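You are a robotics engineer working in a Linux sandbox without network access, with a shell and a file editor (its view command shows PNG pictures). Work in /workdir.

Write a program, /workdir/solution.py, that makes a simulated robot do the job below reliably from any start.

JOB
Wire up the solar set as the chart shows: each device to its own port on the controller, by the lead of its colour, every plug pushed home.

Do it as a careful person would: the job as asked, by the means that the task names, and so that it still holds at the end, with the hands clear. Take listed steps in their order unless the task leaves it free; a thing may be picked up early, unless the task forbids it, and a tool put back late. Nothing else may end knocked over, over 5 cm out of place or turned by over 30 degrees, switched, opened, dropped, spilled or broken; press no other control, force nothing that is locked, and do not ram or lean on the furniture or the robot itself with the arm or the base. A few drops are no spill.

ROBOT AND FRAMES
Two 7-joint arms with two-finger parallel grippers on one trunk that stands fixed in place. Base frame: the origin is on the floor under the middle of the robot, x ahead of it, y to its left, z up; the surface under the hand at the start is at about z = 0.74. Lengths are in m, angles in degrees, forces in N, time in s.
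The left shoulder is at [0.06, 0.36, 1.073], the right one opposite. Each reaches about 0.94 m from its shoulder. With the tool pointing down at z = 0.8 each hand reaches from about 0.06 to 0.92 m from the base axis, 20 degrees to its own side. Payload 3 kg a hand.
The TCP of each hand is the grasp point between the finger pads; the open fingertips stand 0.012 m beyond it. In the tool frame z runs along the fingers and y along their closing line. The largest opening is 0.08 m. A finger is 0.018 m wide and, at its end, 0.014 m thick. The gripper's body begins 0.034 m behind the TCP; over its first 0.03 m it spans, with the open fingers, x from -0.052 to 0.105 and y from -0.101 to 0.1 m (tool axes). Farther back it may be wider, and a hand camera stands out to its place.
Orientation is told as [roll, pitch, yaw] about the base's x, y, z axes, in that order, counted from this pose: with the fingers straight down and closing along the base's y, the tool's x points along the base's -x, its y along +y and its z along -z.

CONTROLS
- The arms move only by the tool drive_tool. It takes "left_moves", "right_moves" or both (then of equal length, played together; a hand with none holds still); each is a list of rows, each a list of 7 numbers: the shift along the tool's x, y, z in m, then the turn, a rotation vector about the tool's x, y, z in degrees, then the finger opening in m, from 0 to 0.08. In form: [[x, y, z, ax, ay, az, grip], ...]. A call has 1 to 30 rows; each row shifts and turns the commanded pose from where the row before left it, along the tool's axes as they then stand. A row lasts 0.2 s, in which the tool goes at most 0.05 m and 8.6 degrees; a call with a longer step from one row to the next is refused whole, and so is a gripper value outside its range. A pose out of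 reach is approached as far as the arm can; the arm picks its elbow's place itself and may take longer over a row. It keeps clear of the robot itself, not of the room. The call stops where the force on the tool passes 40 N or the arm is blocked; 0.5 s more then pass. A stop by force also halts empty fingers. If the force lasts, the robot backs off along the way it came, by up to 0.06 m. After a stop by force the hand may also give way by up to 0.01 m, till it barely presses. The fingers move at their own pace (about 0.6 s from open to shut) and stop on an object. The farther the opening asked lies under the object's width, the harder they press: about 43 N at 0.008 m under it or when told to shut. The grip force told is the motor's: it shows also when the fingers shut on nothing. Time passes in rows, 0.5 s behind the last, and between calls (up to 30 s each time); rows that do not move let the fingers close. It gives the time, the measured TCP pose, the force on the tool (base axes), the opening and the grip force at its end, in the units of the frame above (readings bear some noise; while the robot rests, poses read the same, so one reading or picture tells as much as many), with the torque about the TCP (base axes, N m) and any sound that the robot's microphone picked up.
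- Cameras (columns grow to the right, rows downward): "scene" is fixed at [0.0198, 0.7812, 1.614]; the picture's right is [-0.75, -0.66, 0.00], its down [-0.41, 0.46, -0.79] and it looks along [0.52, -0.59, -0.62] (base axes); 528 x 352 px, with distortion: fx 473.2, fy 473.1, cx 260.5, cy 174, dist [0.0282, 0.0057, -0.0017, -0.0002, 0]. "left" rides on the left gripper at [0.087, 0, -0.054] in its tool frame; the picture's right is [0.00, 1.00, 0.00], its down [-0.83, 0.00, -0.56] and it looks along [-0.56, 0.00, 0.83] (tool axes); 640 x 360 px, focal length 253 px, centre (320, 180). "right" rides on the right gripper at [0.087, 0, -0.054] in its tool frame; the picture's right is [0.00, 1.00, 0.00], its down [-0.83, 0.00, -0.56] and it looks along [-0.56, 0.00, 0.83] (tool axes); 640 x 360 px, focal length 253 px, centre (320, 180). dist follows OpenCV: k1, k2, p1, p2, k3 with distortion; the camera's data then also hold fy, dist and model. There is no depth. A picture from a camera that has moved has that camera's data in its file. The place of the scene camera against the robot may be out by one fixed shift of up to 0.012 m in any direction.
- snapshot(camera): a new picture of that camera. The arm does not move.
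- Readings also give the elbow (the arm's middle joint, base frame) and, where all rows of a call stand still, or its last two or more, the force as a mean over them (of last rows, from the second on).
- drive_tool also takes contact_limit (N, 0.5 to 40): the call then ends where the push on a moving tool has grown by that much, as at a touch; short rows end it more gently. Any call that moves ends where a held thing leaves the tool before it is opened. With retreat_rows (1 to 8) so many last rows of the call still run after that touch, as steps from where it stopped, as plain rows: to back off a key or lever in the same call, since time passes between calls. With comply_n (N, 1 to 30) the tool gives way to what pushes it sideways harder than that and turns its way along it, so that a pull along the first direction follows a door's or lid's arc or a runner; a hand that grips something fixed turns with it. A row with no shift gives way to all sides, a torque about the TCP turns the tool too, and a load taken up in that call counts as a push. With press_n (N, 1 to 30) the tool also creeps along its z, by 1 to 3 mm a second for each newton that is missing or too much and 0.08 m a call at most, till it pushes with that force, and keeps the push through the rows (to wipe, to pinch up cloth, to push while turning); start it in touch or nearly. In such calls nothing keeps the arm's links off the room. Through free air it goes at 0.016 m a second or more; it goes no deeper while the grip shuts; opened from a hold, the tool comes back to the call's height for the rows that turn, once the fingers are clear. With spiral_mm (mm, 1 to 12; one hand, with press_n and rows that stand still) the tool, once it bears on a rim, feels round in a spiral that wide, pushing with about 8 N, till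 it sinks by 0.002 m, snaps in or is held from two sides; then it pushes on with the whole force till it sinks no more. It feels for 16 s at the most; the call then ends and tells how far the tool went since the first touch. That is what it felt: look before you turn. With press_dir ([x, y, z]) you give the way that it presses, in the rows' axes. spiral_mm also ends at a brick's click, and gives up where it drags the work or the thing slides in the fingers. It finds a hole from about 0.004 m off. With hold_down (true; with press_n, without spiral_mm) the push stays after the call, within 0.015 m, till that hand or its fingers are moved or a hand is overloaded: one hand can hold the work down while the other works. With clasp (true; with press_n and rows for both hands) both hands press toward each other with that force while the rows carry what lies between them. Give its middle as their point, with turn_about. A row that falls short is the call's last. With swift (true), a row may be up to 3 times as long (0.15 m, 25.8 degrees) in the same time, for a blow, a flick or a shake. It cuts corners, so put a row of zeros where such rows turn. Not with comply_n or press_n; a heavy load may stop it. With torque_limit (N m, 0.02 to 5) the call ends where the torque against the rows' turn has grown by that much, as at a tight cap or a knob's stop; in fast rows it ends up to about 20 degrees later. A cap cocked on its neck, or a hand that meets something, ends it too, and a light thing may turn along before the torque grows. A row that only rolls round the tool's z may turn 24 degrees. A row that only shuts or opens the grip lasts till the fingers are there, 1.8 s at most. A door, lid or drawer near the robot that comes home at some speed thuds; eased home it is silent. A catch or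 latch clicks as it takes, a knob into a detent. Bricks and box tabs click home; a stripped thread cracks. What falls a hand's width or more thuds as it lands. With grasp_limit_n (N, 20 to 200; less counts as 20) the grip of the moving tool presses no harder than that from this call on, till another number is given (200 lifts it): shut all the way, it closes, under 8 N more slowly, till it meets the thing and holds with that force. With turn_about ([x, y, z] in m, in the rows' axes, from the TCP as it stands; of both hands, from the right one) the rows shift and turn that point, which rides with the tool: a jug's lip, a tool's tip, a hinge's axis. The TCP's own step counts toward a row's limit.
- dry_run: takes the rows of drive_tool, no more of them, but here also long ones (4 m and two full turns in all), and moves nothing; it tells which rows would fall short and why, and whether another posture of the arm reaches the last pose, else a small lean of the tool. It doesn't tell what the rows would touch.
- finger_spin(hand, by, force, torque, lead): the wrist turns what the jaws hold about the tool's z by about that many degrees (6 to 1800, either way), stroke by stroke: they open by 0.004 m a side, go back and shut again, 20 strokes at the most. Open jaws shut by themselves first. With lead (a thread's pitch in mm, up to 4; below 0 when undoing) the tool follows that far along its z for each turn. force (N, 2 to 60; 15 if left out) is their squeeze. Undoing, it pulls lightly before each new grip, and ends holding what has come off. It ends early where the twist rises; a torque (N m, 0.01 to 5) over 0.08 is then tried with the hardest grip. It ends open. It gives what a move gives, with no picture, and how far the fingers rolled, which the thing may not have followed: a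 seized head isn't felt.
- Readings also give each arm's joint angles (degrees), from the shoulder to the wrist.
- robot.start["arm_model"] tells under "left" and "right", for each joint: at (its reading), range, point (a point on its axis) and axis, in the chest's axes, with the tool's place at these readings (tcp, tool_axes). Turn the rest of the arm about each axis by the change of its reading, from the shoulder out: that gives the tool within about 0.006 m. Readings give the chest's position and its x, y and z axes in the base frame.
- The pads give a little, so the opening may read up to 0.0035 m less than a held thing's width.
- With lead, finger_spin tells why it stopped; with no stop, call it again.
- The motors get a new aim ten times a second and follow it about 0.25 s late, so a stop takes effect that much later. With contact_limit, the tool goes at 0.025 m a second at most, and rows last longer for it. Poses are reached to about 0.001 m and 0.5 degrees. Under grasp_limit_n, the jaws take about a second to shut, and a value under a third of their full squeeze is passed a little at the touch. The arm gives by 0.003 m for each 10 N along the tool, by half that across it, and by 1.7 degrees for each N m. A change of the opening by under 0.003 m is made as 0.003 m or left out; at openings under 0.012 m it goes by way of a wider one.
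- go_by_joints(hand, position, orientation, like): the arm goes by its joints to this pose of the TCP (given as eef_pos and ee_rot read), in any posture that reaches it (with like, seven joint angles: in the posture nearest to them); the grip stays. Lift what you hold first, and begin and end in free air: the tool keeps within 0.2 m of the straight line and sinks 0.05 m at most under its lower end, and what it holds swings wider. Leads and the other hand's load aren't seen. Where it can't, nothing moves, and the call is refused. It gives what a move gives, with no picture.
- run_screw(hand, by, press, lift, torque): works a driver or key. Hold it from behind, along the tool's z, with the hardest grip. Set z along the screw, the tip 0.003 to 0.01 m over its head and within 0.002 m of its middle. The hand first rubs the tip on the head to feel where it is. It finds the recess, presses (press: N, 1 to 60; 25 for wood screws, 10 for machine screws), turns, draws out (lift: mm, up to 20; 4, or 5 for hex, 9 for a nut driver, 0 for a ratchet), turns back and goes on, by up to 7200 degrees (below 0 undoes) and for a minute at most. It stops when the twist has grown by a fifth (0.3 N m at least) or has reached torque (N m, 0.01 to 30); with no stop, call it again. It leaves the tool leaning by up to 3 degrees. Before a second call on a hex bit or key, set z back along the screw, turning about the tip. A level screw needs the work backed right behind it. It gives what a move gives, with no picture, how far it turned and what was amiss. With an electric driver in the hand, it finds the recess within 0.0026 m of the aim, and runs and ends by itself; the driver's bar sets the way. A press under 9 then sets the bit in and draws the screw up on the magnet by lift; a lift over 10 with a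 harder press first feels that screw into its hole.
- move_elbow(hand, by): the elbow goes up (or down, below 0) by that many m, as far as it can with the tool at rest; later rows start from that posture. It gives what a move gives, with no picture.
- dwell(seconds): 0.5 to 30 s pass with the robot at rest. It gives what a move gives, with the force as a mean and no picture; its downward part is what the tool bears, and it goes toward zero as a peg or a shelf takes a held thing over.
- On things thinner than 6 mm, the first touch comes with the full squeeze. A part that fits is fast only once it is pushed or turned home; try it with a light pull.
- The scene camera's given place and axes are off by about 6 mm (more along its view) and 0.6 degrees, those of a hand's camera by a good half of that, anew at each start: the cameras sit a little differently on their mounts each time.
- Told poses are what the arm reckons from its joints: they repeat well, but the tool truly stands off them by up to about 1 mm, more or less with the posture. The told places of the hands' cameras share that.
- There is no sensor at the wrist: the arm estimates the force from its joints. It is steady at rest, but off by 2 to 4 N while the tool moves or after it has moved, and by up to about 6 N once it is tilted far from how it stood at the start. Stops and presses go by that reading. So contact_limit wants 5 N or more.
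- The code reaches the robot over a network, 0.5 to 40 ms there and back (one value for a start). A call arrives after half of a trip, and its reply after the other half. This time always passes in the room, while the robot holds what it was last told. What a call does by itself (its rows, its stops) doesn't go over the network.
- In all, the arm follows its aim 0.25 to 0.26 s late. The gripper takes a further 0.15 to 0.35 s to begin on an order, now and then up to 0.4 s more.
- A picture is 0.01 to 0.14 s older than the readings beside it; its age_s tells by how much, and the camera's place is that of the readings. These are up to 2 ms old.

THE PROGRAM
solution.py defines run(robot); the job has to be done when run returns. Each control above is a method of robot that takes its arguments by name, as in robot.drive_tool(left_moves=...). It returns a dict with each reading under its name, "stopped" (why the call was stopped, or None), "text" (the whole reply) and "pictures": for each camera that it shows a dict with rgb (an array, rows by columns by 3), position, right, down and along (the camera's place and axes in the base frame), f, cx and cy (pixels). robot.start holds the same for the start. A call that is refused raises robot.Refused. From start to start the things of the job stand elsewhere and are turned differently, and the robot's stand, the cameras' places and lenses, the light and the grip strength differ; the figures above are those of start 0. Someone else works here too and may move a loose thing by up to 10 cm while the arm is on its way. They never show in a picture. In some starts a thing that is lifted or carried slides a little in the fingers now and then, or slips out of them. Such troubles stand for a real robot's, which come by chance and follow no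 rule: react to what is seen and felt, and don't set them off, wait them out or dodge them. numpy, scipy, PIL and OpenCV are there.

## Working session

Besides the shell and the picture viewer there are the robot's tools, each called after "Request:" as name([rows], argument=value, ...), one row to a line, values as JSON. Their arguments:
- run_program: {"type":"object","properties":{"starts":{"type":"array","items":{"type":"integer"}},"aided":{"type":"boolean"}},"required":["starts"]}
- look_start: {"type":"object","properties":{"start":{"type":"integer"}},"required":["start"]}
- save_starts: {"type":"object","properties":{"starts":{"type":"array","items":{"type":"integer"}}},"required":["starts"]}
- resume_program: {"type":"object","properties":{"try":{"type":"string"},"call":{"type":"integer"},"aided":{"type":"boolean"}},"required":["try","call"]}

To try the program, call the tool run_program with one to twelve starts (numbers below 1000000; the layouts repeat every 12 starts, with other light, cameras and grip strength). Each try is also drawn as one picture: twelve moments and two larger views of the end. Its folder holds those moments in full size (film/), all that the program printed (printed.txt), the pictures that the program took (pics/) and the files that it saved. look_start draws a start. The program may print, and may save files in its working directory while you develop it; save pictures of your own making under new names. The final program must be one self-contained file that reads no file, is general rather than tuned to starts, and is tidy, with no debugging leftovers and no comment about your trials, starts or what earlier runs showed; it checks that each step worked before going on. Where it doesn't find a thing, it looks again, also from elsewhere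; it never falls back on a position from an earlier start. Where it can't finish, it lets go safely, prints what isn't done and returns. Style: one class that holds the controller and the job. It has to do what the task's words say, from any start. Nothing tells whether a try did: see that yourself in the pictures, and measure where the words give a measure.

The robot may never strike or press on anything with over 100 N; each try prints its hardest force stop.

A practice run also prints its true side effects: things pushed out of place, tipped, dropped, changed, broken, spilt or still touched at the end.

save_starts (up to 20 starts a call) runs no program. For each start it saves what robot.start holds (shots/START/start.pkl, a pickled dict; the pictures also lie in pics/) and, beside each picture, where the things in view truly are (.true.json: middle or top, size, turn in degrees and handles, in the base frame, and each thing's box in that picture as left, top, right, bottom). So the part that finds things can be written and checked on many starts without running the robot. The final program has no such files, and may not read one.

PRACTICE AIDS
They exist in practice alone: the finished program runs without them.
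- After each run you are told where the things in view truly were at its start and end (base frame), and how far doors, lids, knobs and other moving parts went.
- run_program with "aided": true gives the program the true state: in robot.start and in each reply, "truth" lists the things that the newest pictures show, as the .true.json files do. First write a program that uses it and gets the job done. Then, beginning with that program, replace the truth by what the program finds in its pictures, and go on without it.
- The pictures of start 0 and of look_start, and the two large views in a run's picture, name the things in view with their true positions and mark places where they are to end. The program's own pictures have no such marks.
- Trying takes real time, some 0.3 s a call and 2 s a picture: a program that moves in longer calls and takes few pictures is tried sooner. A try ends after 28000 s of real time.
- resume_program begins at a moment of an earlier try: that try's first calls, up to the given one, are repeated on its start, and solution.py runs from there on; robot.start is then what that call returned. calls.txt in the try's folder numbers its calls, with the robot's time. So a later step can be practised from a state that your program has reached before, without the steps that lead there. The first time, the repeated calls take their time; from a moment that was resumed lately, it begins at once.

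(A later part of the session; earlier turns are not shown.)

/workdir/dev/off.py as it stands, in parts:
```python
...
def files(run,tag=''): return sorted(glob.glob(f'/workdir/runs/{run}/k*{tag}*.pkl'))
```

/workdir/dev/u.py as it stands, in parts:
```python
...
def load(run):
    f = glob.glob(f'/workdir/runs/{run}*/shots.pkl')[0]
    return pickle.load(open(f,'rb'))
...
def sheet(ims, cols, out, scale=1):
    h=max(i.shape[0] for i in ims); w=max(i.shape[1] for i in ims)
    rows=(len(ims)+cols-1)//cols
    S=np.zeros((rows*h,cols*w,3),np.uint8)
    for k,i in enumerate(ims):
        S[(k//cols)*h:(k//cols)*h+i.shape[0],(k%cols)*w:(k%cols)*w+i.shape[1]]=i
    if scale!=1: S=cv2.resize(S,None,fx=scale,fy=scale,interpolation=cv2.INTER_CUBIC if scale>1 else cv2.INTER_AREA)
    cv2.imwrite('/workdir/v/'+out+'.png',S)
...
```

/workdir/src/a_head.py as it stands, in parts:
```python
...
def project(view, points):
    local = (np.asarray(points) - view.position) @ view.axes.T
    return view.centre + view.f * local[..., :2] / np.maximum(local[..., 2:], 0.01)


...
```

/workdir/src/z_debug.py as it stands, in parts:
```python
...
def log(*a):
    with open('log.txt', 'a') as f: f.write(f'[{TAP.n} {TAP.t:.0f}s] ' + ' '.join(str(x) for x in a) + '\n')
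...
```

View /workdir/runs/008_start2/film.png

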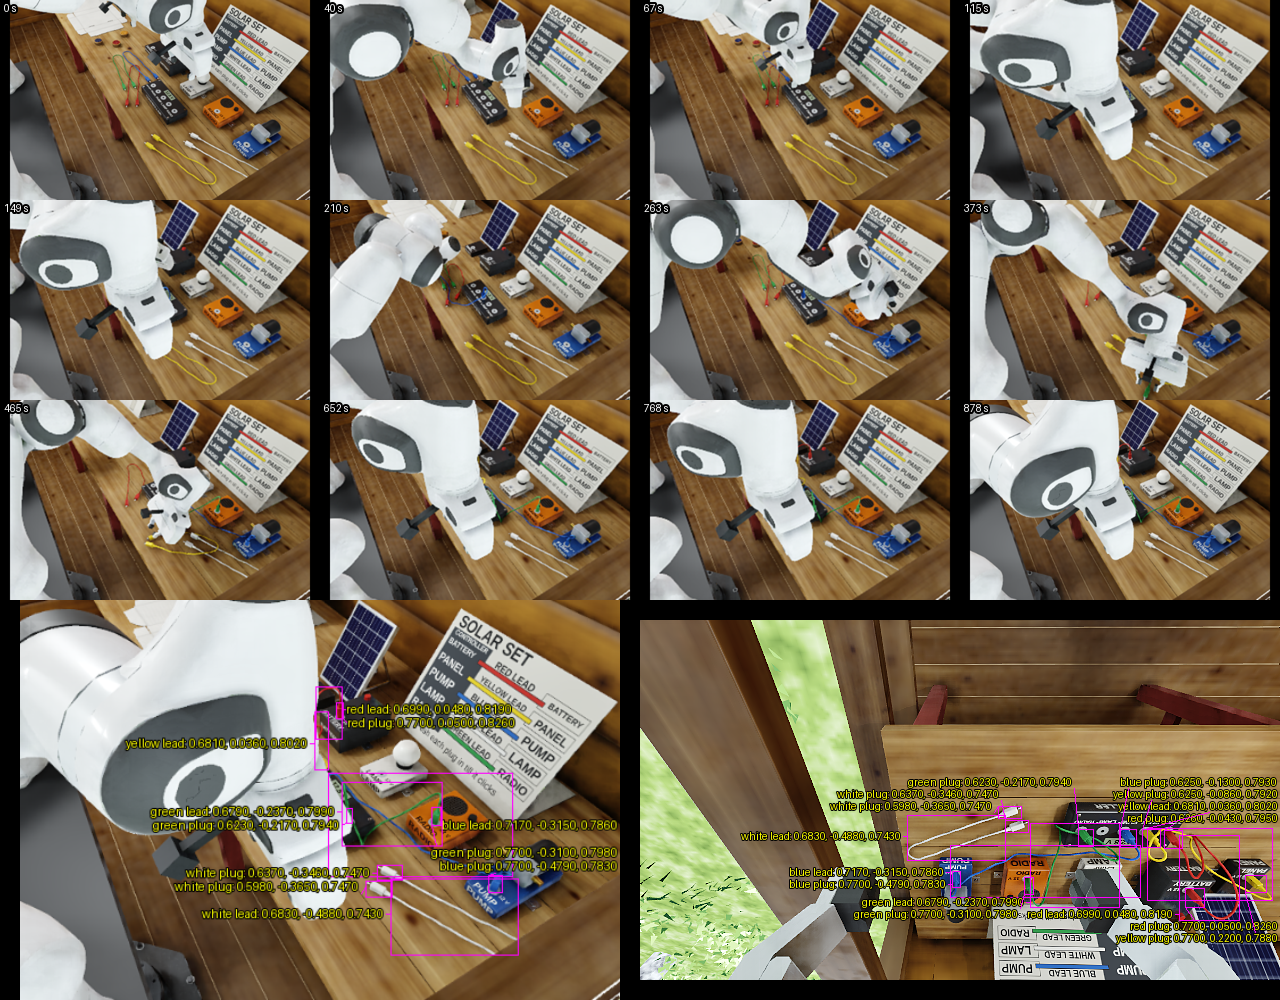

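```bash
cd /workdir/runs; cat > /workdir/lg.sh <<'EOF'
#!/bin/bash
# usage: lg.sh run [from] [count]
grep -v -E "=> .* None|shut 0.013|it sank and bears" /workdir/runs/$1/log.txt | awk '{k=substr($0,index($0,"]")+1,45); if(k!=p || k !~ /dry/) print; p=k}' | sed -e 's/, /,/g; s/ missing \[\]//; s/ spill 0.0[0-9]//; s/ tail \(0.9[0-9]\|1.00\)//; s/ open 0.013[0-9]//; s/drive_tool //; s/    / /' | cut -c1-${4:-190} | tail -n +${2:-1} | head -${3:-80}
EOF
chmod +x /workdir/lg.sh; /workdir/lg.sh 008_start2 66 40; echo; /workdir/lg.sh 008_start0 1 125 | grep -v "held prior.*fill \(0.9\|1.0\)"
```

```text
[387 633s] held prior [6.5,0.0,11.6] fit [6.0,0.0,11.7] 48.2 true [5.5,0.1,11.2] fill 0.98
[389 652s] press True tip [1.9,-0.4,-10.0] 17.1s F [-2.9,0.5,2.3]
[391 656s] => yellow True
[399 663s] SURVEY r[-139,77,7]@-116 r[-84,87,7]@-140 missing ['white']
[401 672s] CONNECT ('red','device') right [-139,77,7] style (-45,28,0.009,0.003) 0.034 gcost 6.1 cost 8.6 yaw 92->65
[411 686s] held prior [7.0,0.0,11.7] fit [13.3,0.0,11.6] 44.7 true [15.0,0.3,11.6] fill 0.99
[414 691s] held prior [13.4,0.0,11.5] fit [15.9,0.0,11.5] 44.1 true [16.2,0.2,10.6] fill 0.99
[416 697s] press True tip [0.3,-0.9,-7.6] 3.8s F [-5.4,-3.9,4.1]
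[418 701s] => red True
[426 708s] SURVEY r[-85,73,7]@-128 missing ['white']
[428 716s] TRANSFER red left [-85,73,7] style (15,-28,0.0,0.003) to [-90,320,7] @149 gcost 6.0 cost 6.9
[438 728s] held prior [0.2,0.0,9.5] fit [-0.8,0.0,9.6] 106.3 true [0.2,0.3,8.9] fill 0.87 tail 0.50
[442 739s] => red True
[450 746s] SURVEY r[-93,321,7]@125 missing ['white']
[452 751s] CONNECT ('red','port') left [-93,321,7] style (-45,0,0.005,0.003) 0.03 gcost 0.2 cost 10.4 yaw -55->0
[462 764s] held prior [4.9,0.0,10.9] fit [4.3,0.0,11.0] 44.6 true [2.5,-0.1,10.7] fill 1.00
[466 770s] held prior [4.4,0.0,11.0] fit [4.2,0.0,11.1] 44.4 true [2.8,-0.2,10.7] fill 0.99
[469 780s] press False tip [1.3,-1.1,-6.9] 7.7s F [-5.5,5.8,30.2]
[470 782s] move failed left off [1.2,0.6,-12.9] 0 -1 goal [ 0.6132 -0.0411  0.8348] 0 F [-1.4,0.0,0.8] q [158.5,-78.2,-107.8,110.8,-130.7,72.5,101.9]
[472 783s] held prior [4.2,0.0,11.0] fit [4.0,0.0,11.1] 44.1 true [3.3,-0.1,10.8] fill 0.99
[475 792s] press False tip [1.6,-0.9,-8.1] 8.0s F [-5.5,5.6,28.8]
[476 794s] move failed left off [1.7,0.6,-13.2] 0 -1 goal [ 0.6132 -0.0411  0.8347] 0 F [-1.8,-0.6,-0.1] q [158.7,-78.1,-107.8,110.4,-129.7,72.7,101.6]
[478 794s] held prior [4.1,0.0,11.1] fit [4.0,0.0,11.2] 43.9 true [3.2,-0.4,11.2] fill 1.00
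[481 805s] press False tip [3.9,-1.1,-7.6] 8.7s F [-5.5,5.5,29.3]
[482 806s] move failed left off [1.4,0.2,-12.1] -1 -1 goal [ 0.6131 -0.0411  0.8347] 0 F [-2.8,2.2,0.3] q [158.4,-77.9,-107.9,110.7,-130.0,71.8,101.7]
[487 817s] => red False
[495 825s] SURVEY r[-93,317,7]@109 missing ['white']
[497 831s] CONNECT ('red','port') right [-93,317,7] style (-45,0,0.009,0.003) 0.03 gcost 0.7 cost 13.7 yaw -71->-50
[507 844s] held prior [8.9,0.0,11.6] fit [8.7,0.0,11.7] 44.5 true [6.0,0.8,11.5] fill 0.99
[510 850s] held prior [8.8,0.0,11.6] fit [6.8,0.0,11.6] 44.0 true [4.8,-0.1,11.1] fill 0.88
[512 856s] press True tip [0.8,-0.3,-8.6] 4.0s F [-0.7,-4.4,4.3]
[514 860s] => red True
[522 868s] SURVEY  missing ['white']
[530 874s] SURVEY  missing ['white']

[46 60s] set True [ 0.6752 -0.0316  0.7758] {'red': [146,181,71],'yellow': [146,351,32],'blue': [145,-351,27],'white': [146,0,28],'green': [145,-181,43]}
[54 72s] SURVEY r[-128,96,7]@-90 r[-84,96,7]@-90 y[-109,-141,7]@109 y[-68,-126,7]@109 b[35,161,7]@-116 b[74,140,7]@-116 w[-30,-229,7]@118 w[8,-208,7]@119 g[-78,168,7]@-87 g[-122,166,7]@-87
[56 82s] CONNECT ('white','device') right [-30,-229,7] style (-45,0,0.009,0.0055) 0.03 gcost 2.1 cost 4.6 yaw -62->60
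[70 102s] held prior [9.1,0.0,13.8] fit None None true [9.9,-0.4,12.6] fill 0.54 spill 0.14 tail 0.55
[75 115s] => white False
[83 122s] SURVEY r[-129,97,7]@-90 r[-84,96,7]@-90 y[-68,-126,7]@109 y[-109,-141,7]@109 b[74,140,7]@-117 b[35,161,7]@-116 w[-29,-221,7]@159 w[-8,-200,7]@162 g[-122,166,7]@-87 g[-78,169,7]@-86
[85 132s] TRANSFER white right [-29,-221,7] style cable 0.076 to [-140,-280,7] @159 gcost 5.1 cost 8.5
[90 143s] shut 0.0022 42.9
[94 152s] => white True
[103 162s] SURVEY r[-128,96,7]@-91 r[-84,96,7]@-91 y[-68,-126,7]@109 y[-109,-141,7]@109 b[35,161,7]@-116 b[74,141,7]@-117 w[-21,-185,7]@127 w[-142,-280,12]@163 g[-78,168,7]@-87 g[-122,166,7]
[105 172s] CONNECT ('white','device') right [-142,-280,12] style (-45,0,0.009,0.003) 0.03 gcost 1.5 cost 4.6 yaw -17->60
[115 184s] held prior [9.1,0.0,11.1] fit [10.6,0.0,11.2] 44.8 true [8.7,0.0,13.1] fill 0.86 tail 0.83
[119 191s] held prior [10.7,0.0,11.2] fit None None true [8.8,-0.1,13.1] fill 0.53 spill 0.12 tail 0.47
[124 203s] => white False
[132 210s] SURVEY r[-128,97,7]@-91 r[-84,96,7]@-91 y[-68,-126,7]@109 y[-109,-141,7]@109 b[74,141,7]@-117 b[35,161,7]@-116 w[-33,-164,7]@98 w[-147,-274,7]@-160 g[-122,166,7]@-87 g[-78,168,7]@
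[134 219s] CONNECT ('white','device') right [-147,-274,7] style (-45,0,0.009,0.003) 0.03 gcost 4.2 cost 7.4 yaw 20->60
[144 231s] held prior [9.1,0.0,11.6] fit [9.2,0.0,11.6] 44.9 true [6.9,-0.6,9.4] fill 0.86
[148 237s] held prior [9.2,0.0,11.6] fit None None true [6.8,0.1,9.3] fill 0.50 spill 0.16 tail 0.47
[153 249s] => white False
[161 256s] SURVEY r[-128,96,7]@-91 r[-84,96,7]@-90 y[-68,-126,7]@109 y[-109,-141,7]@109 b[35,160,7]@-116 b[74,140,7]@-117 w[-40,-155,7]@95 w[-149,-275,7]@-146 g[-78,168,7]@-87 g[-122,166,7]@
[163 266s] TRANSFER blue left [35,160,7] style cable 0.124 to [10,295,7] @-116 gcost 4.9 cost 9.0
[167 276s] shut 0.0022 43.0
[171 286s] => blue True
[179 294s] SURVEY r[-128,97,7]@-90 r[-84,96,7]@-90 y[-109,-141,7]@109 y[-67,-126,7]@109 b[9,299,7]@-127 b[69,212,7]@-109 w[-40,-155,7]@95 w[-149,-275,7]@-146 g[-78,168,7]@-87 g[-122,166,7]@-
[181 304s] CONNECT ('blue','port') left [9,299,7] style (-40,0,0.009,0.003) 0.03 gcost 1.4 cost 5.9 yaw 53->5
[197 342s] press False tip [1.8,1.4,-2.6] 17.3s F [8.4,-2.2,6.1]
[202 354s] press True tip [1.4,1.1,-7.4] 7.9s F [5.0,1.9,1.1]
[204 358s] => blue True
[212 366s] SURVEY r[-128,97,7]@-90 r[-84,96,7]@-91 y[-67,-126,7]@109 y[-109,-141,7]@109 b[91,190,7]@4 w[-40,-155,7]@95 w[-149,-275,7]@-146 g[-122,166,7]@-87 g[-78,169,7]@-86
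[214 375s] TRANSFER blue left [91,190,7] style (-20,0,0.005,0.003) to [10,220,7] @62 gcost 0.0 cost 7.5
[229 402s] => blue True
[237 411s] SURVEY r[-128,96,7]@-91 y[-68,-126,7]@109 y[-109,-141,7]@109 b[10,221,7]@46 w[-40,-155,7]@95 w[-149,-275,7]@-146 g[-122,166,7]@-87 g[-78,168,7]@-86 missing ['red']
[239 419s] CONNECT ('blue','device') right [10,221,7] style (-40,15,0.009,0.003) 0.036 gcost 3.2 cost 6.3 yaw 241->-40
[255 448s] held prior [9.9,0.0,10.4] fit [12.1,0.0,10.4] 48.9 true [12.6,-0.0,10.1] fill 0.83
[257 468s] press True tip [-3.0,1.2,-7.4] 18.3s F [2.8,2.1,-2.2]
[259 472s] => blue True
[267 480s] SURVEY r[-128,96,7]@-91 r[-84,96,7]@-90 y[-67,-126,7]@109 y[-109,-141,7]@109 w[-40,-155,7]@95 w[-149,-275,7]@-146 g[-122,166,7]@-87 g[-78,168,7]@-87
[269 488s] CONNECT ('green','port') left [-122,166,7] style (-45,0,0.009,0.0055) 0.03 gcost 3.2 cost 7.8 yaw 93->15
[285 515s] press True tip [3.0,1.7,-7.2] 5.3s F [2.9,2.0,0.7]
[287 519s] => green True
[295 526s] SURVEY r[-128,96,7]@-93 r[-84,96,7]@-90 y[-67,-126,7]@109 y[-109,-141,7]@110 w[-40,-156,7]@95 w[-149,-275,7]@-146 g[-78,168,7]@-88
[297 537s] TRANSFER green right [-78,168,7] style (15,0,0.0,0.0055) to [35,-305,7] @-106 gcost 2.9 cost 7.4
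[307 551s] held prior [0.1,0.0,12.1] fit [-2.8,0.0,12.2] 106.4 true [3.7,-0.7,9.9] fill 0.86 tail 0.50
[312 564s] => green True
[320 571s] SURVEY r[-82,81,7]@-125 r[-67,-81,21]@-79 y[-109,-141,7]@109 y[-67,-127,7]@109 w[-40,-155,7]@95 w[-149,-275,7]@-146 g[30,-297,7]@-102
[322 579s] CONNECT ('green','device') right [30,-297,7] style (-45,-15,0.009,0.003) 0.036 gcost 4.4 cost 7.7 yaw 63->45
[337 605s] press True tip [4.4,1.8,-8.5] 5.4s F [2.1,1.3,2.4]
[339 609s] => green True
[347 616s] SURVEY r[-57,59,7]@-83 y[-68,-126,7]@109 y[-109,-141,7]@110 w[-40,-155,7]@95 w[-149,-275,7]@-146 missing ['red']
[349 626s] CONNECT ('yellow','port') right [-109,-141,7] style (-45,0,0.009,0.003) 0.03 gcost 3.1 cost 8.7 yaw -70->-50
[362 645s] held prior [8.5,0.0,11.1] fit None None true [10.3,0.4,10.7] fill 0.37 tail 0.73
[364 651s]  {'contact_limit': 10} STOP stopped in row 6 (right hand): the force on the tool changed by as much as was asked; the  []
[364 651s] move failed right off [0.2,-0.2,8.0] 0 0 goal [ 0.5692 -0.1815  0.7591] -70 F [0.0,-1.0,0.1] q [28.0,40.0,-20.9,115.1,68.9,64.7,27.7]
[366 655s] => yellow False
[374 663s] SURVEY r[-57,59,7]@-83 y[-91,-128,7]@119 y[-109,-143,7]@109 w[-33,-151,7]@104 w[-156,-269,7]@-140 missing ['red']
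[376 676s] TRANSFER yellow right [-91,-128,7] style cable 0.076 to [-115,220,7] @119 gcost 5.1 cost 10.6
[380 685s] shut 0.0022 42.7
[385 696s] => yellow True
[393 705s] SURVEY r[-57,59,7]@-84 r[6,-130,13]@-36 y[-109,226,7]@126 w[-33,-151,7]@102 w[-156,-269,7]@-140 missing ['yellow']
[395 711s] CONNECT ('yellow','device') left [-109,226,7] style (-45,0,0.005,0.003) 0.03 gcost 1.7 cost 4.4 yaw -54->-40
[405 724s] held prior [5.0,0.0,10.7] fit None None true [5.1,-0.5,10.1] fill 0.54
[408 731s] pick failed fill 0.54 [-1.0,-0.6,50.0]
[408 731s] => yellow False
[416 738s] SURVEY r[-57,59,7]@-83 y[-109,226,7]@127 w[-33,-151,7]@103 w[-155,-269,7]@-139 missing ['red','yellow']
[418 745s] CONNECT ('yellow','device') left [-109,226,7] style (-45,0,0.005,0.003) 0.03 gcost 1.5 cost 4.1 yaw -53->-40
[428 757s] held prior [4.9,0.0,10.6] fit [4.7,0.0,10.7] 44.3 true [5.8,-0.4,9.0] fill 0.75
[431 763s] held prior [4.8,0.0,10.7] fit None None true [6.0,0.5,8.7] fill 0.31 tail 0.58
[435 774s]  {} STOP None ['heard: thud,thud']
[435 774s] => yellow False
[443 782s] SURVEY r[-57,59,7]@-84 w[-33,-151,7]@103 w[-156,-269,7]@-139 missing ['red','yellow']
[445 789s] TRANSFER red left [-57,59,7] style cable 0.076 to [-65,170,7] @-109 gcost 4.3 cost 6.5
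[449 798s] shut 0.0026 43.2
[453 807s] => red True
[461 815s] SURVEY r[-60,160,7]@158 r[5,-125,7]@134 w[-33,-151,7]@103 w[-155,-269,7]@-140 missing ['yellow']
[463 824s] TRANSFER red left [-60,160,7] style (-20,0,0.005,0.003) to [-65,245,7] @-177 gcost 5.9 cost 8.9
[477 845s] => red True
[485 853s] SURVEY r[-69,226,7]@152 w[-33,-151,7]@102 w[-156,-269,7]@-139 missing ['red','yellow']
[487 858s] CONNECT ('red','device') left [-69,226,7] style (-40,0,0.005,0.003) 0.03 gcost 1.6 cost 3.8 yaw -28->20
[502 881s] press True tip [1.2,1.0,-7.6] 3.9s F [4.4,1.9,3.3]
[504 885s] => red True
[512 892s] SURVEY r[2,-133,14]@-45 w[-33,-151,7]@102 w[-155,-269,7]@-140 missing ['yellow']
[514 902s] CONNECT ('white','device') right [-155,-269,7] style (-45,0,0.009,0.003) 0.03 gcost 2.4 cost 10.3 yaw 40->60
[524 914s] held prior [9.1,0.0,10.7] fit [10.6,0.0,10.8] 45.0 true [7.0,-0.5,9.3] fill 0.88 tail 0.37
[528 920s] held prior [10.6,0.0,10.8] fit None None true [7.1,0.0,9.7] fill 0.16 spill 0.18 tail 0.70
[533 932s] => white False
[541 940s] SURVEY r[-1,-128,12]@123 w[-47,-138,7]@102 w[-154,-272,7]@-127 missing ['yellow']
[543 946s] dry: right hand would fall short: row 12,13 (row 12: joint 1 at its end (1 is at the shoulder); short by 0.043 m and 19.0 degrees; another posture of the arm reaches the last pose
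[544 946s] dry: right hand would fall short: row 11,12,13 (row 11: joint 1,7 at its end (1 is at the shoulder); short by 0.011 m and 4.0 degrees; another posture of the arm reaches the last 
[545 946s] dry: right hand would fall short: row 12,13 (row 12: joint 1 at its end (1 is at the shoulder); short by 0.045 m and 20.0 degrees; another posture of the arm reaches the last pose
[547 946s] CONNECT ('red','port') right [-1,-128,12] style (-45,-28,0.009,0.003) 0.041 gcost 15.2 cost 19.8 yaw -85->-5
[558 965s]  {} STOP stopped in row 13 (right hand): the force on the tool passed its limit at 52 N (the readin []
[558 965s] move failed right off [22.8,-128.9,58.4] -32 -36 goal [0.6646 0.0579 0.831 ] -5 F [3.1,-3.2,-3.0] q [163.0,-53.4,-123.2,91.8,-59.0,64.8,94.5]
[560 970s]  {'contact_limit': 10} STOP stopped in row 7 (right hand): the arm was blocked (forearm on something outside); the com []
[560 970s] move failed right off [2.2,-1.6,4.6] 0 0 goal [ 0.6792 -0.167   0.7643] -85 F [0.3,-1.5,1.6] q [135.4,-76.6,-120.3,101.7,-31.4,37.0,99.7]
[562 974s] => red False
[570 982s] SURVEY r[-3,-138,31]@-99 w[-47,-138,7]@103 w[-154,-272,7]@-127 missing ['yellow']
[572 988s] CONNECT ('red','port') right [-3,-138,31] style (-45,0,0.005,0.003) 0.03 gcost 12.3 cost 15.1 yaw 81->0
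[579 999s] shut 0.0128 43.0
[587 1026s] press False tip [-1.7,4.7,-1.6] 17.1s F [-2.4,-3.4,6.5]
[593 1051s] press False tip [-7.4,5.2,-24.9] 20.8s F [-3.6,2.2,29.0]
[594 1053s] move failed right off [1.8,-2.6,-15.3] 0 -1 goal [0.6709 0.0569 0.8463] 0 F [1.2,1.2,-2.6] q [162.3,-83.0,-105.7,98.5,-129.8,70.8,93.6]
[596 1054s] held prior [16.6,0.0,4.6] fit [6.5,0.0,5.1] 42.3 true [6.8,-0.2,22.4] fill 0.63 tail 0.28 open 0.0128
[599 1076s] press False tip [4.1,5.1,-15.1] 20.0s F [-5.1,-1.7,29.1]
[600 1078s] move failed right off [1.8,-0.1,-15.3] 0 -1 goal [0.6704 0.0569 0.8362] 0 F [1.5,2.2,-1.7] q [162.7,-85.3,-105.0,97.4,-130.7,72.0,92.3]
[601 1081s]  {} STOP stopped in row 9 (right hand): the arm was blocked (forearm on something outside); the com []
[601 1081s] move failed right off [-1.1,152.4,88.2] -54 25 goal [ 0.6726 -0.1668  0.8125] 81 F [0.7,0.6,-1.9] q [144.8,-80.0,-98.6,106.9,-106.9,58.2,52.8]
[602 1083s]  {'contact_limit': 10} STOP stopped in row 9 (right hand): the arm was blocked (forearm on something outside); the com []
```

```bash
cd /workdir/dev; cat > sv.py <<'EOF'
from off import *
# usage: sv.py run tag first count [cols] [view]
run,tag,a,n=sys.argv[1],sys.argv[2],int(sys.argv[3]),int(sys.argv[4]);cols=int(sys.argv[5]) if len(sys.argv)>5 else 3
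ims=[]
for f in [f for f in files(run,tag) if int(f.split('/k')[-1][:4])>=a][:n]:
    d=pickle.load(open(f,'rb'));V=d['views']
    if len(sys.argv)>6: W=[V[int(k)] for k in sys.argv[6]]
    else: W=[min(V,key=lambda w:abs(w['position'][1]-d['state']['centre'][1]-0.03))]
    for w in W:
        im=np.ascontiguousarray(cv2.imdecode(w['rgb'],1)[::-1,::-1,::-1]);cv2.putText(im,f.split('/k')[-1][:4],(5,350),0,0.8,(0,255,255),2);ims.append(im)
sheet(ims,cols,'a')
EOF
python3 sv.py 008_start0 survey 170 12
```

```text
(no output)
```

View /workdir/v/a.png

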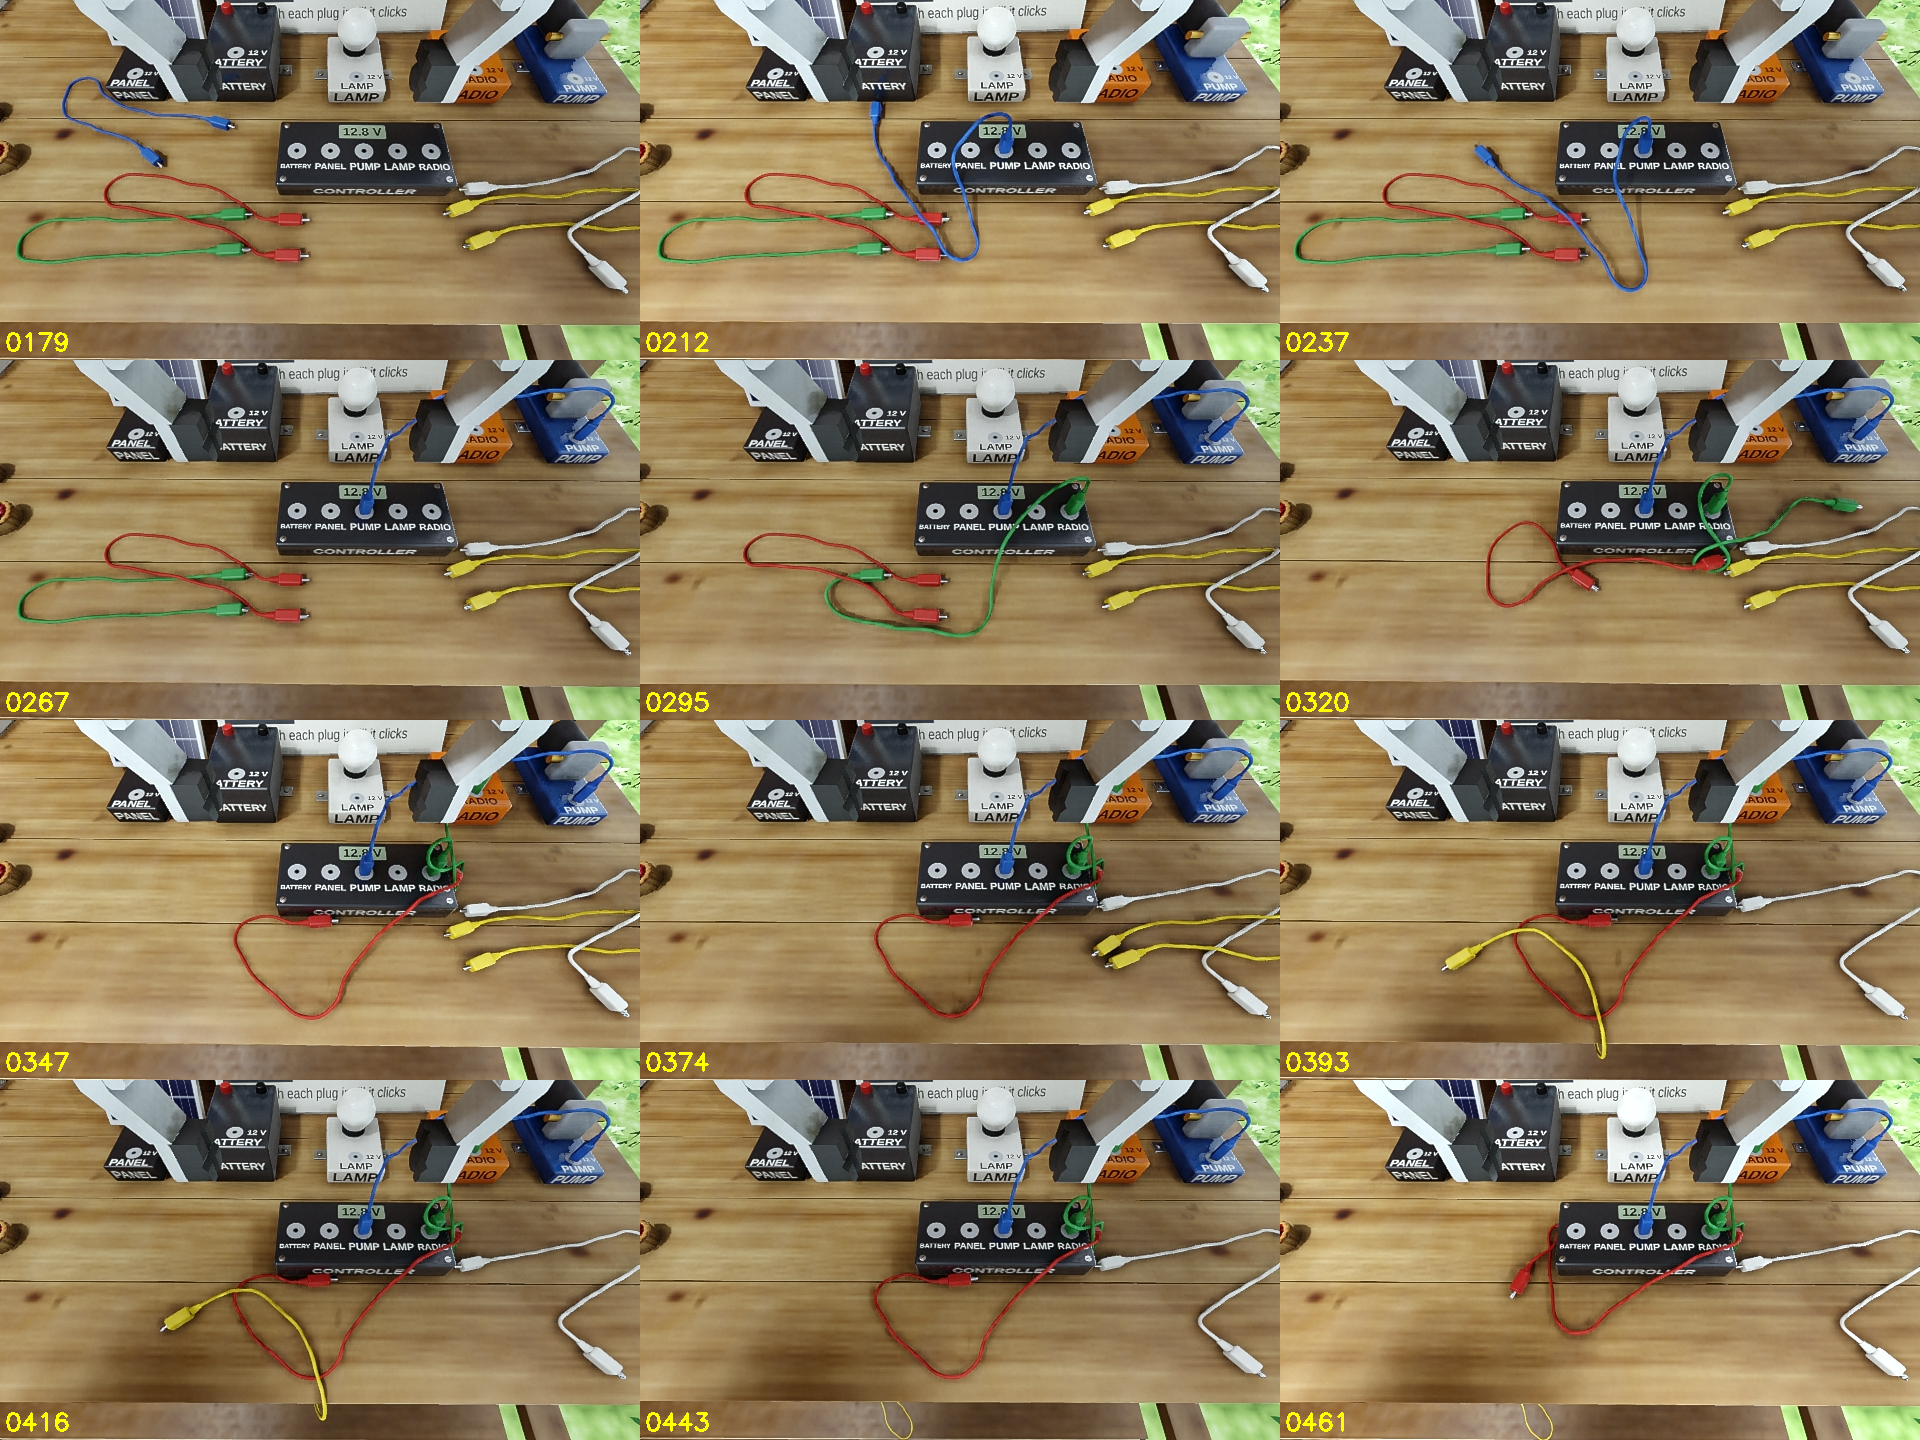

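```bash
cd /workdir/dev; cat > q1.py <<'EOF'
from off import *
for run in sys.argv[1:]:
  print(run)
  for f in files(run)[:46]:
    d=pickle.load(open(f,'rb'));r=d['readings'];n=f.split('/k')[-1][:-4]
    I=lambda v:' '.join(f'{x:.0f}' for x in v)
    if 'hand' in d: h=d['hand'];w=d['views'][0]['tool'];print(n,h[0],f'yaw {w.yaw:.0f} tilt {w.tilt:.0f}',I(w.position*100),'q',I(r[h+'_joint angles']),'el',I(np.array(r[h+'_elbow'])*100))
    elif 'survey' in n: print(n,'L',I(r['left_joint angles'][:3]),'R',I(r['right_joint angles'][:3]),'seat',[(k[0][0]+k[1][0],t['centre'][2],t['tilt']) for k in d['state']['seated'] for t in d['truth'] if t['name']==k[0]+' plug' and np.linalg.norm(np.array(t['centre'])[:2]-d['state']['sockets'][k][:2])<0.01 and k[1]=='port'])
EOF
python3 q1.py 008_start2; python3 - <<'EOF'
import pickle
print(pickle.load(open('/workdir/shots/0/start.pkl','rb'))['arm_model']['left']['range'])
EOF
cat > hv.py <<'EOF'
from off import *
ims=[]
for a in sys.argv[1:]:
    run,n=a.split(':');f=glob.glob(f'/workdir/runs/{run}/k{int(n):04d}*')[0];d=pickle.load(open(f,'rb'))
    im=np.ascontiguousarray(cv2.imdecode(d['views'][0]['rgb'],1)[::-1,::-1,::-1][20:300,200:440]);cv2.putText(im,n,(5,270),0,0.6,(0,255,255),2);ims.append(im)
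sheet(ims,6,'a',1.3)
EOF
python3 hv.py 008_start0:{70,115,119,362,405,431} 008_start2:{122,126,236,263,381,466}
```

```text
008_start2
0054_survey L 20 24 24 R -20 27 18 seat []
0067_held l yaw -250 tilt -40 64 4 81 q -33 68 54 111 -68 10 -193 el 36 48 114
0072_held l yaw 5 tilt 49 61 -13 84 q 91 64 -53 101 -2 10 75 el 12 5 117
0084_survey L 43 36 -35 R -9 0 28 seat [('bp', 0.793, 2)]
0097_held l yaw -147 tilt -20 68 4 81 q 43 44 -15 99 -15 30 -102 el 28 19 124
0109_survey L 72 26 -36 R -21 27 19 seat [('bp', 0.793, 2)]
0122_held r yaw -59 tilt -45 49 22 81 q 20 55 33 92 33 36 72 el 32 -22 120
0126_held r yaw -60 tilt 44 76 -47 83 q 18 45 -27 101 -54 24 110 el 33 -31 124
0139_survey L 85 33 -53 R -16 26 13 seat [('bp', 0.793, 2)]
0152_held r yaw -58 tilt -21 49 21 81 q 32 49 22 91 7 37 98 el 29 -18 122
0156_held r yaw -60 tilt 44 76 -47 83 q 16 45 -25 100 -56 25 111 el 34 -32 124
0168_survey L 164 -53 -103 R 2 26 -8 seat [('bp', 0.793, 2)]
0180_held r yaw 80 tilt -40 52 5 81 q 40 54 12 75 -28 90 -20 el 28 -15 119
0184_held r yaw 40 tilt 49 76 -32 84 q -46 57 55 113 29 -5 -91 el 31 -52 120
0196_survey L 163 -57 -100 R -13 26 9 seat [('bp', 0.793, 2)]
0208_held r yaw -23 tilt 15 57 1 81 q 28 36 9 111 -38 30 91 el 28 -23 128
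0221_survey L 163 -58 -99 R -136 -46 115 seat [('bp', 0.793, 2)]
0233_held r yaw 36 tilt -40 49 -50 81 q -130 -49 122 126 15 58 -56 el 29 -20 125
0236_held r yaw 55 tilt 50 62 -23 84 q -130 -32 138 130 115 51 -138 el 24 -23 131
0248_survey L 163 -57 -99 R -145 -37 129 seat [('bp', 0.793, 2), ('gp', 0.794, 5)]
0260_held r yaw -66 tilt -45 47 -30 81 q -134 -35 129 134 67 78 12 el 26 -24 130
0263_held r yaw -35 tilt 44 62 -8 84 q -83 -65 118 120 28 20 65 el 10 -5 117
0275_survey L 163 -56 -100 R -142 -39 126 seat [('bp', 0.793, 2), ('gp', 0.794, 4)]
0287_held r yaw -8 tilt -40 50 -26 81 q -128 -43 134 114 37 82 -10 el 27 -20 126
0291_held r yaw -45 tilt 50 62 -8 84 q -80 -76 113 114 30 32 76 el 8 -4 112
0304_survey L 162 -58 -98 R -142 -38 125 seat [('bp', 0.793, 2), ('gp', 0.794, 4)]
0316_held r yaw -13 tilt -45 47 -30 81 q -132 -42 133 118 36 85 -11 el 27 -21 127
0319_held r yaw -30 tilt 45 62 -8 84 q -83 -66 118 121 35 15 56 el 9 -5 117
0331_survey L 162 -56 -100 R -140 -41 121 seat [('bp', 0.793, 2), ('gp', 0.794, 4), ('yp', 0.792, 2)]
0352_held r yaw -13 tilt -16 46 -24 82 q -92 -41 111 139 57 59 -14 el 15 -13 129
0365_survey L 162 -59 -98 R -137 -44 117 seat [('bp', 0.793, 2), ('gp', 0.794, 5), ('yp', 0.792, 1)]
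0377_held l yaw -34 tilt -41 52 16 81 q 152 -73 -110 98 -56 104 29 el 37 44 114
0381_held l yaw 15 tilt 49 76 22 83 q 140 -67 -117 107 -132 57 104 el 34 50 116
0387_held l yaw 14 tilt 48 76 22 82 q 138 -74 -114 105 -135 59 101 el 34 51 113
0399_survey L 162 -68 -91 R -134 -51 110 seat [('bp', 0.793, 1), ('gp', 0.794, 5), ('yp', 0.792, 2)]
0411_held r yaw 91 tilt -45 49 -4 81 q -86 -58 126 105 13 69 -56 el 10 -6 120
0414_held r yaw 65 tilt 45 76 4 88 q -125 -59 140 78 97 47 -95 el 28 -14 118
0426_survey L 163 -58 -99 R -134 -48 112 seat [('bp', 0.793, 1), ('gp', 0.794, 5), ('yp', 0.792, 2)]
0438_held l yaw 23 tilt 15 54 -6 81 q 162 -82 -102 106 -100 82 113 el 38 38 110
0450_survey L 146 -72 -93 R -75 -34 88 seat [('bp', 0.793, 1), ('gp', 0.794, 5), ('yp', 0.792, 2)]
0462_held l yaw -56 tilt -45 53 19 81 q 152 -79 -106 97 -72 118 12 el 38 44 111
0466_held l yaw 0 tilt 44 61 -4 83 q 158 -77 -107 112 -131 74 102 el 38 40 112
0472_held l yaw -0 tilt 43 61 -4 82 q 158 -78 -108 111 -131 73 102 el 38 40 111
0478_held l yaw 0 tilt 43 61 -4 82 q 159 -78 -108 110 -130 73 102 el 38 40 111
0495_survey L 146 -71 -93 R -66 9 87 seat [('bp', 0.793, 1), ('gp', 0.794, 5), ('yp', 0.792, 1)]
0507_held r yaw -70 tilt -45 53 18 81 q 2 63 49 97 6 24 92 el 36 -29 117
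[[-164.0, 164.0], [-99.0, 99.0], [-164.0, 164.0], [6.0, 174.0], [-164.0, 164.0], [-33.0, 179.0], [-209.0, 119.0]]
```

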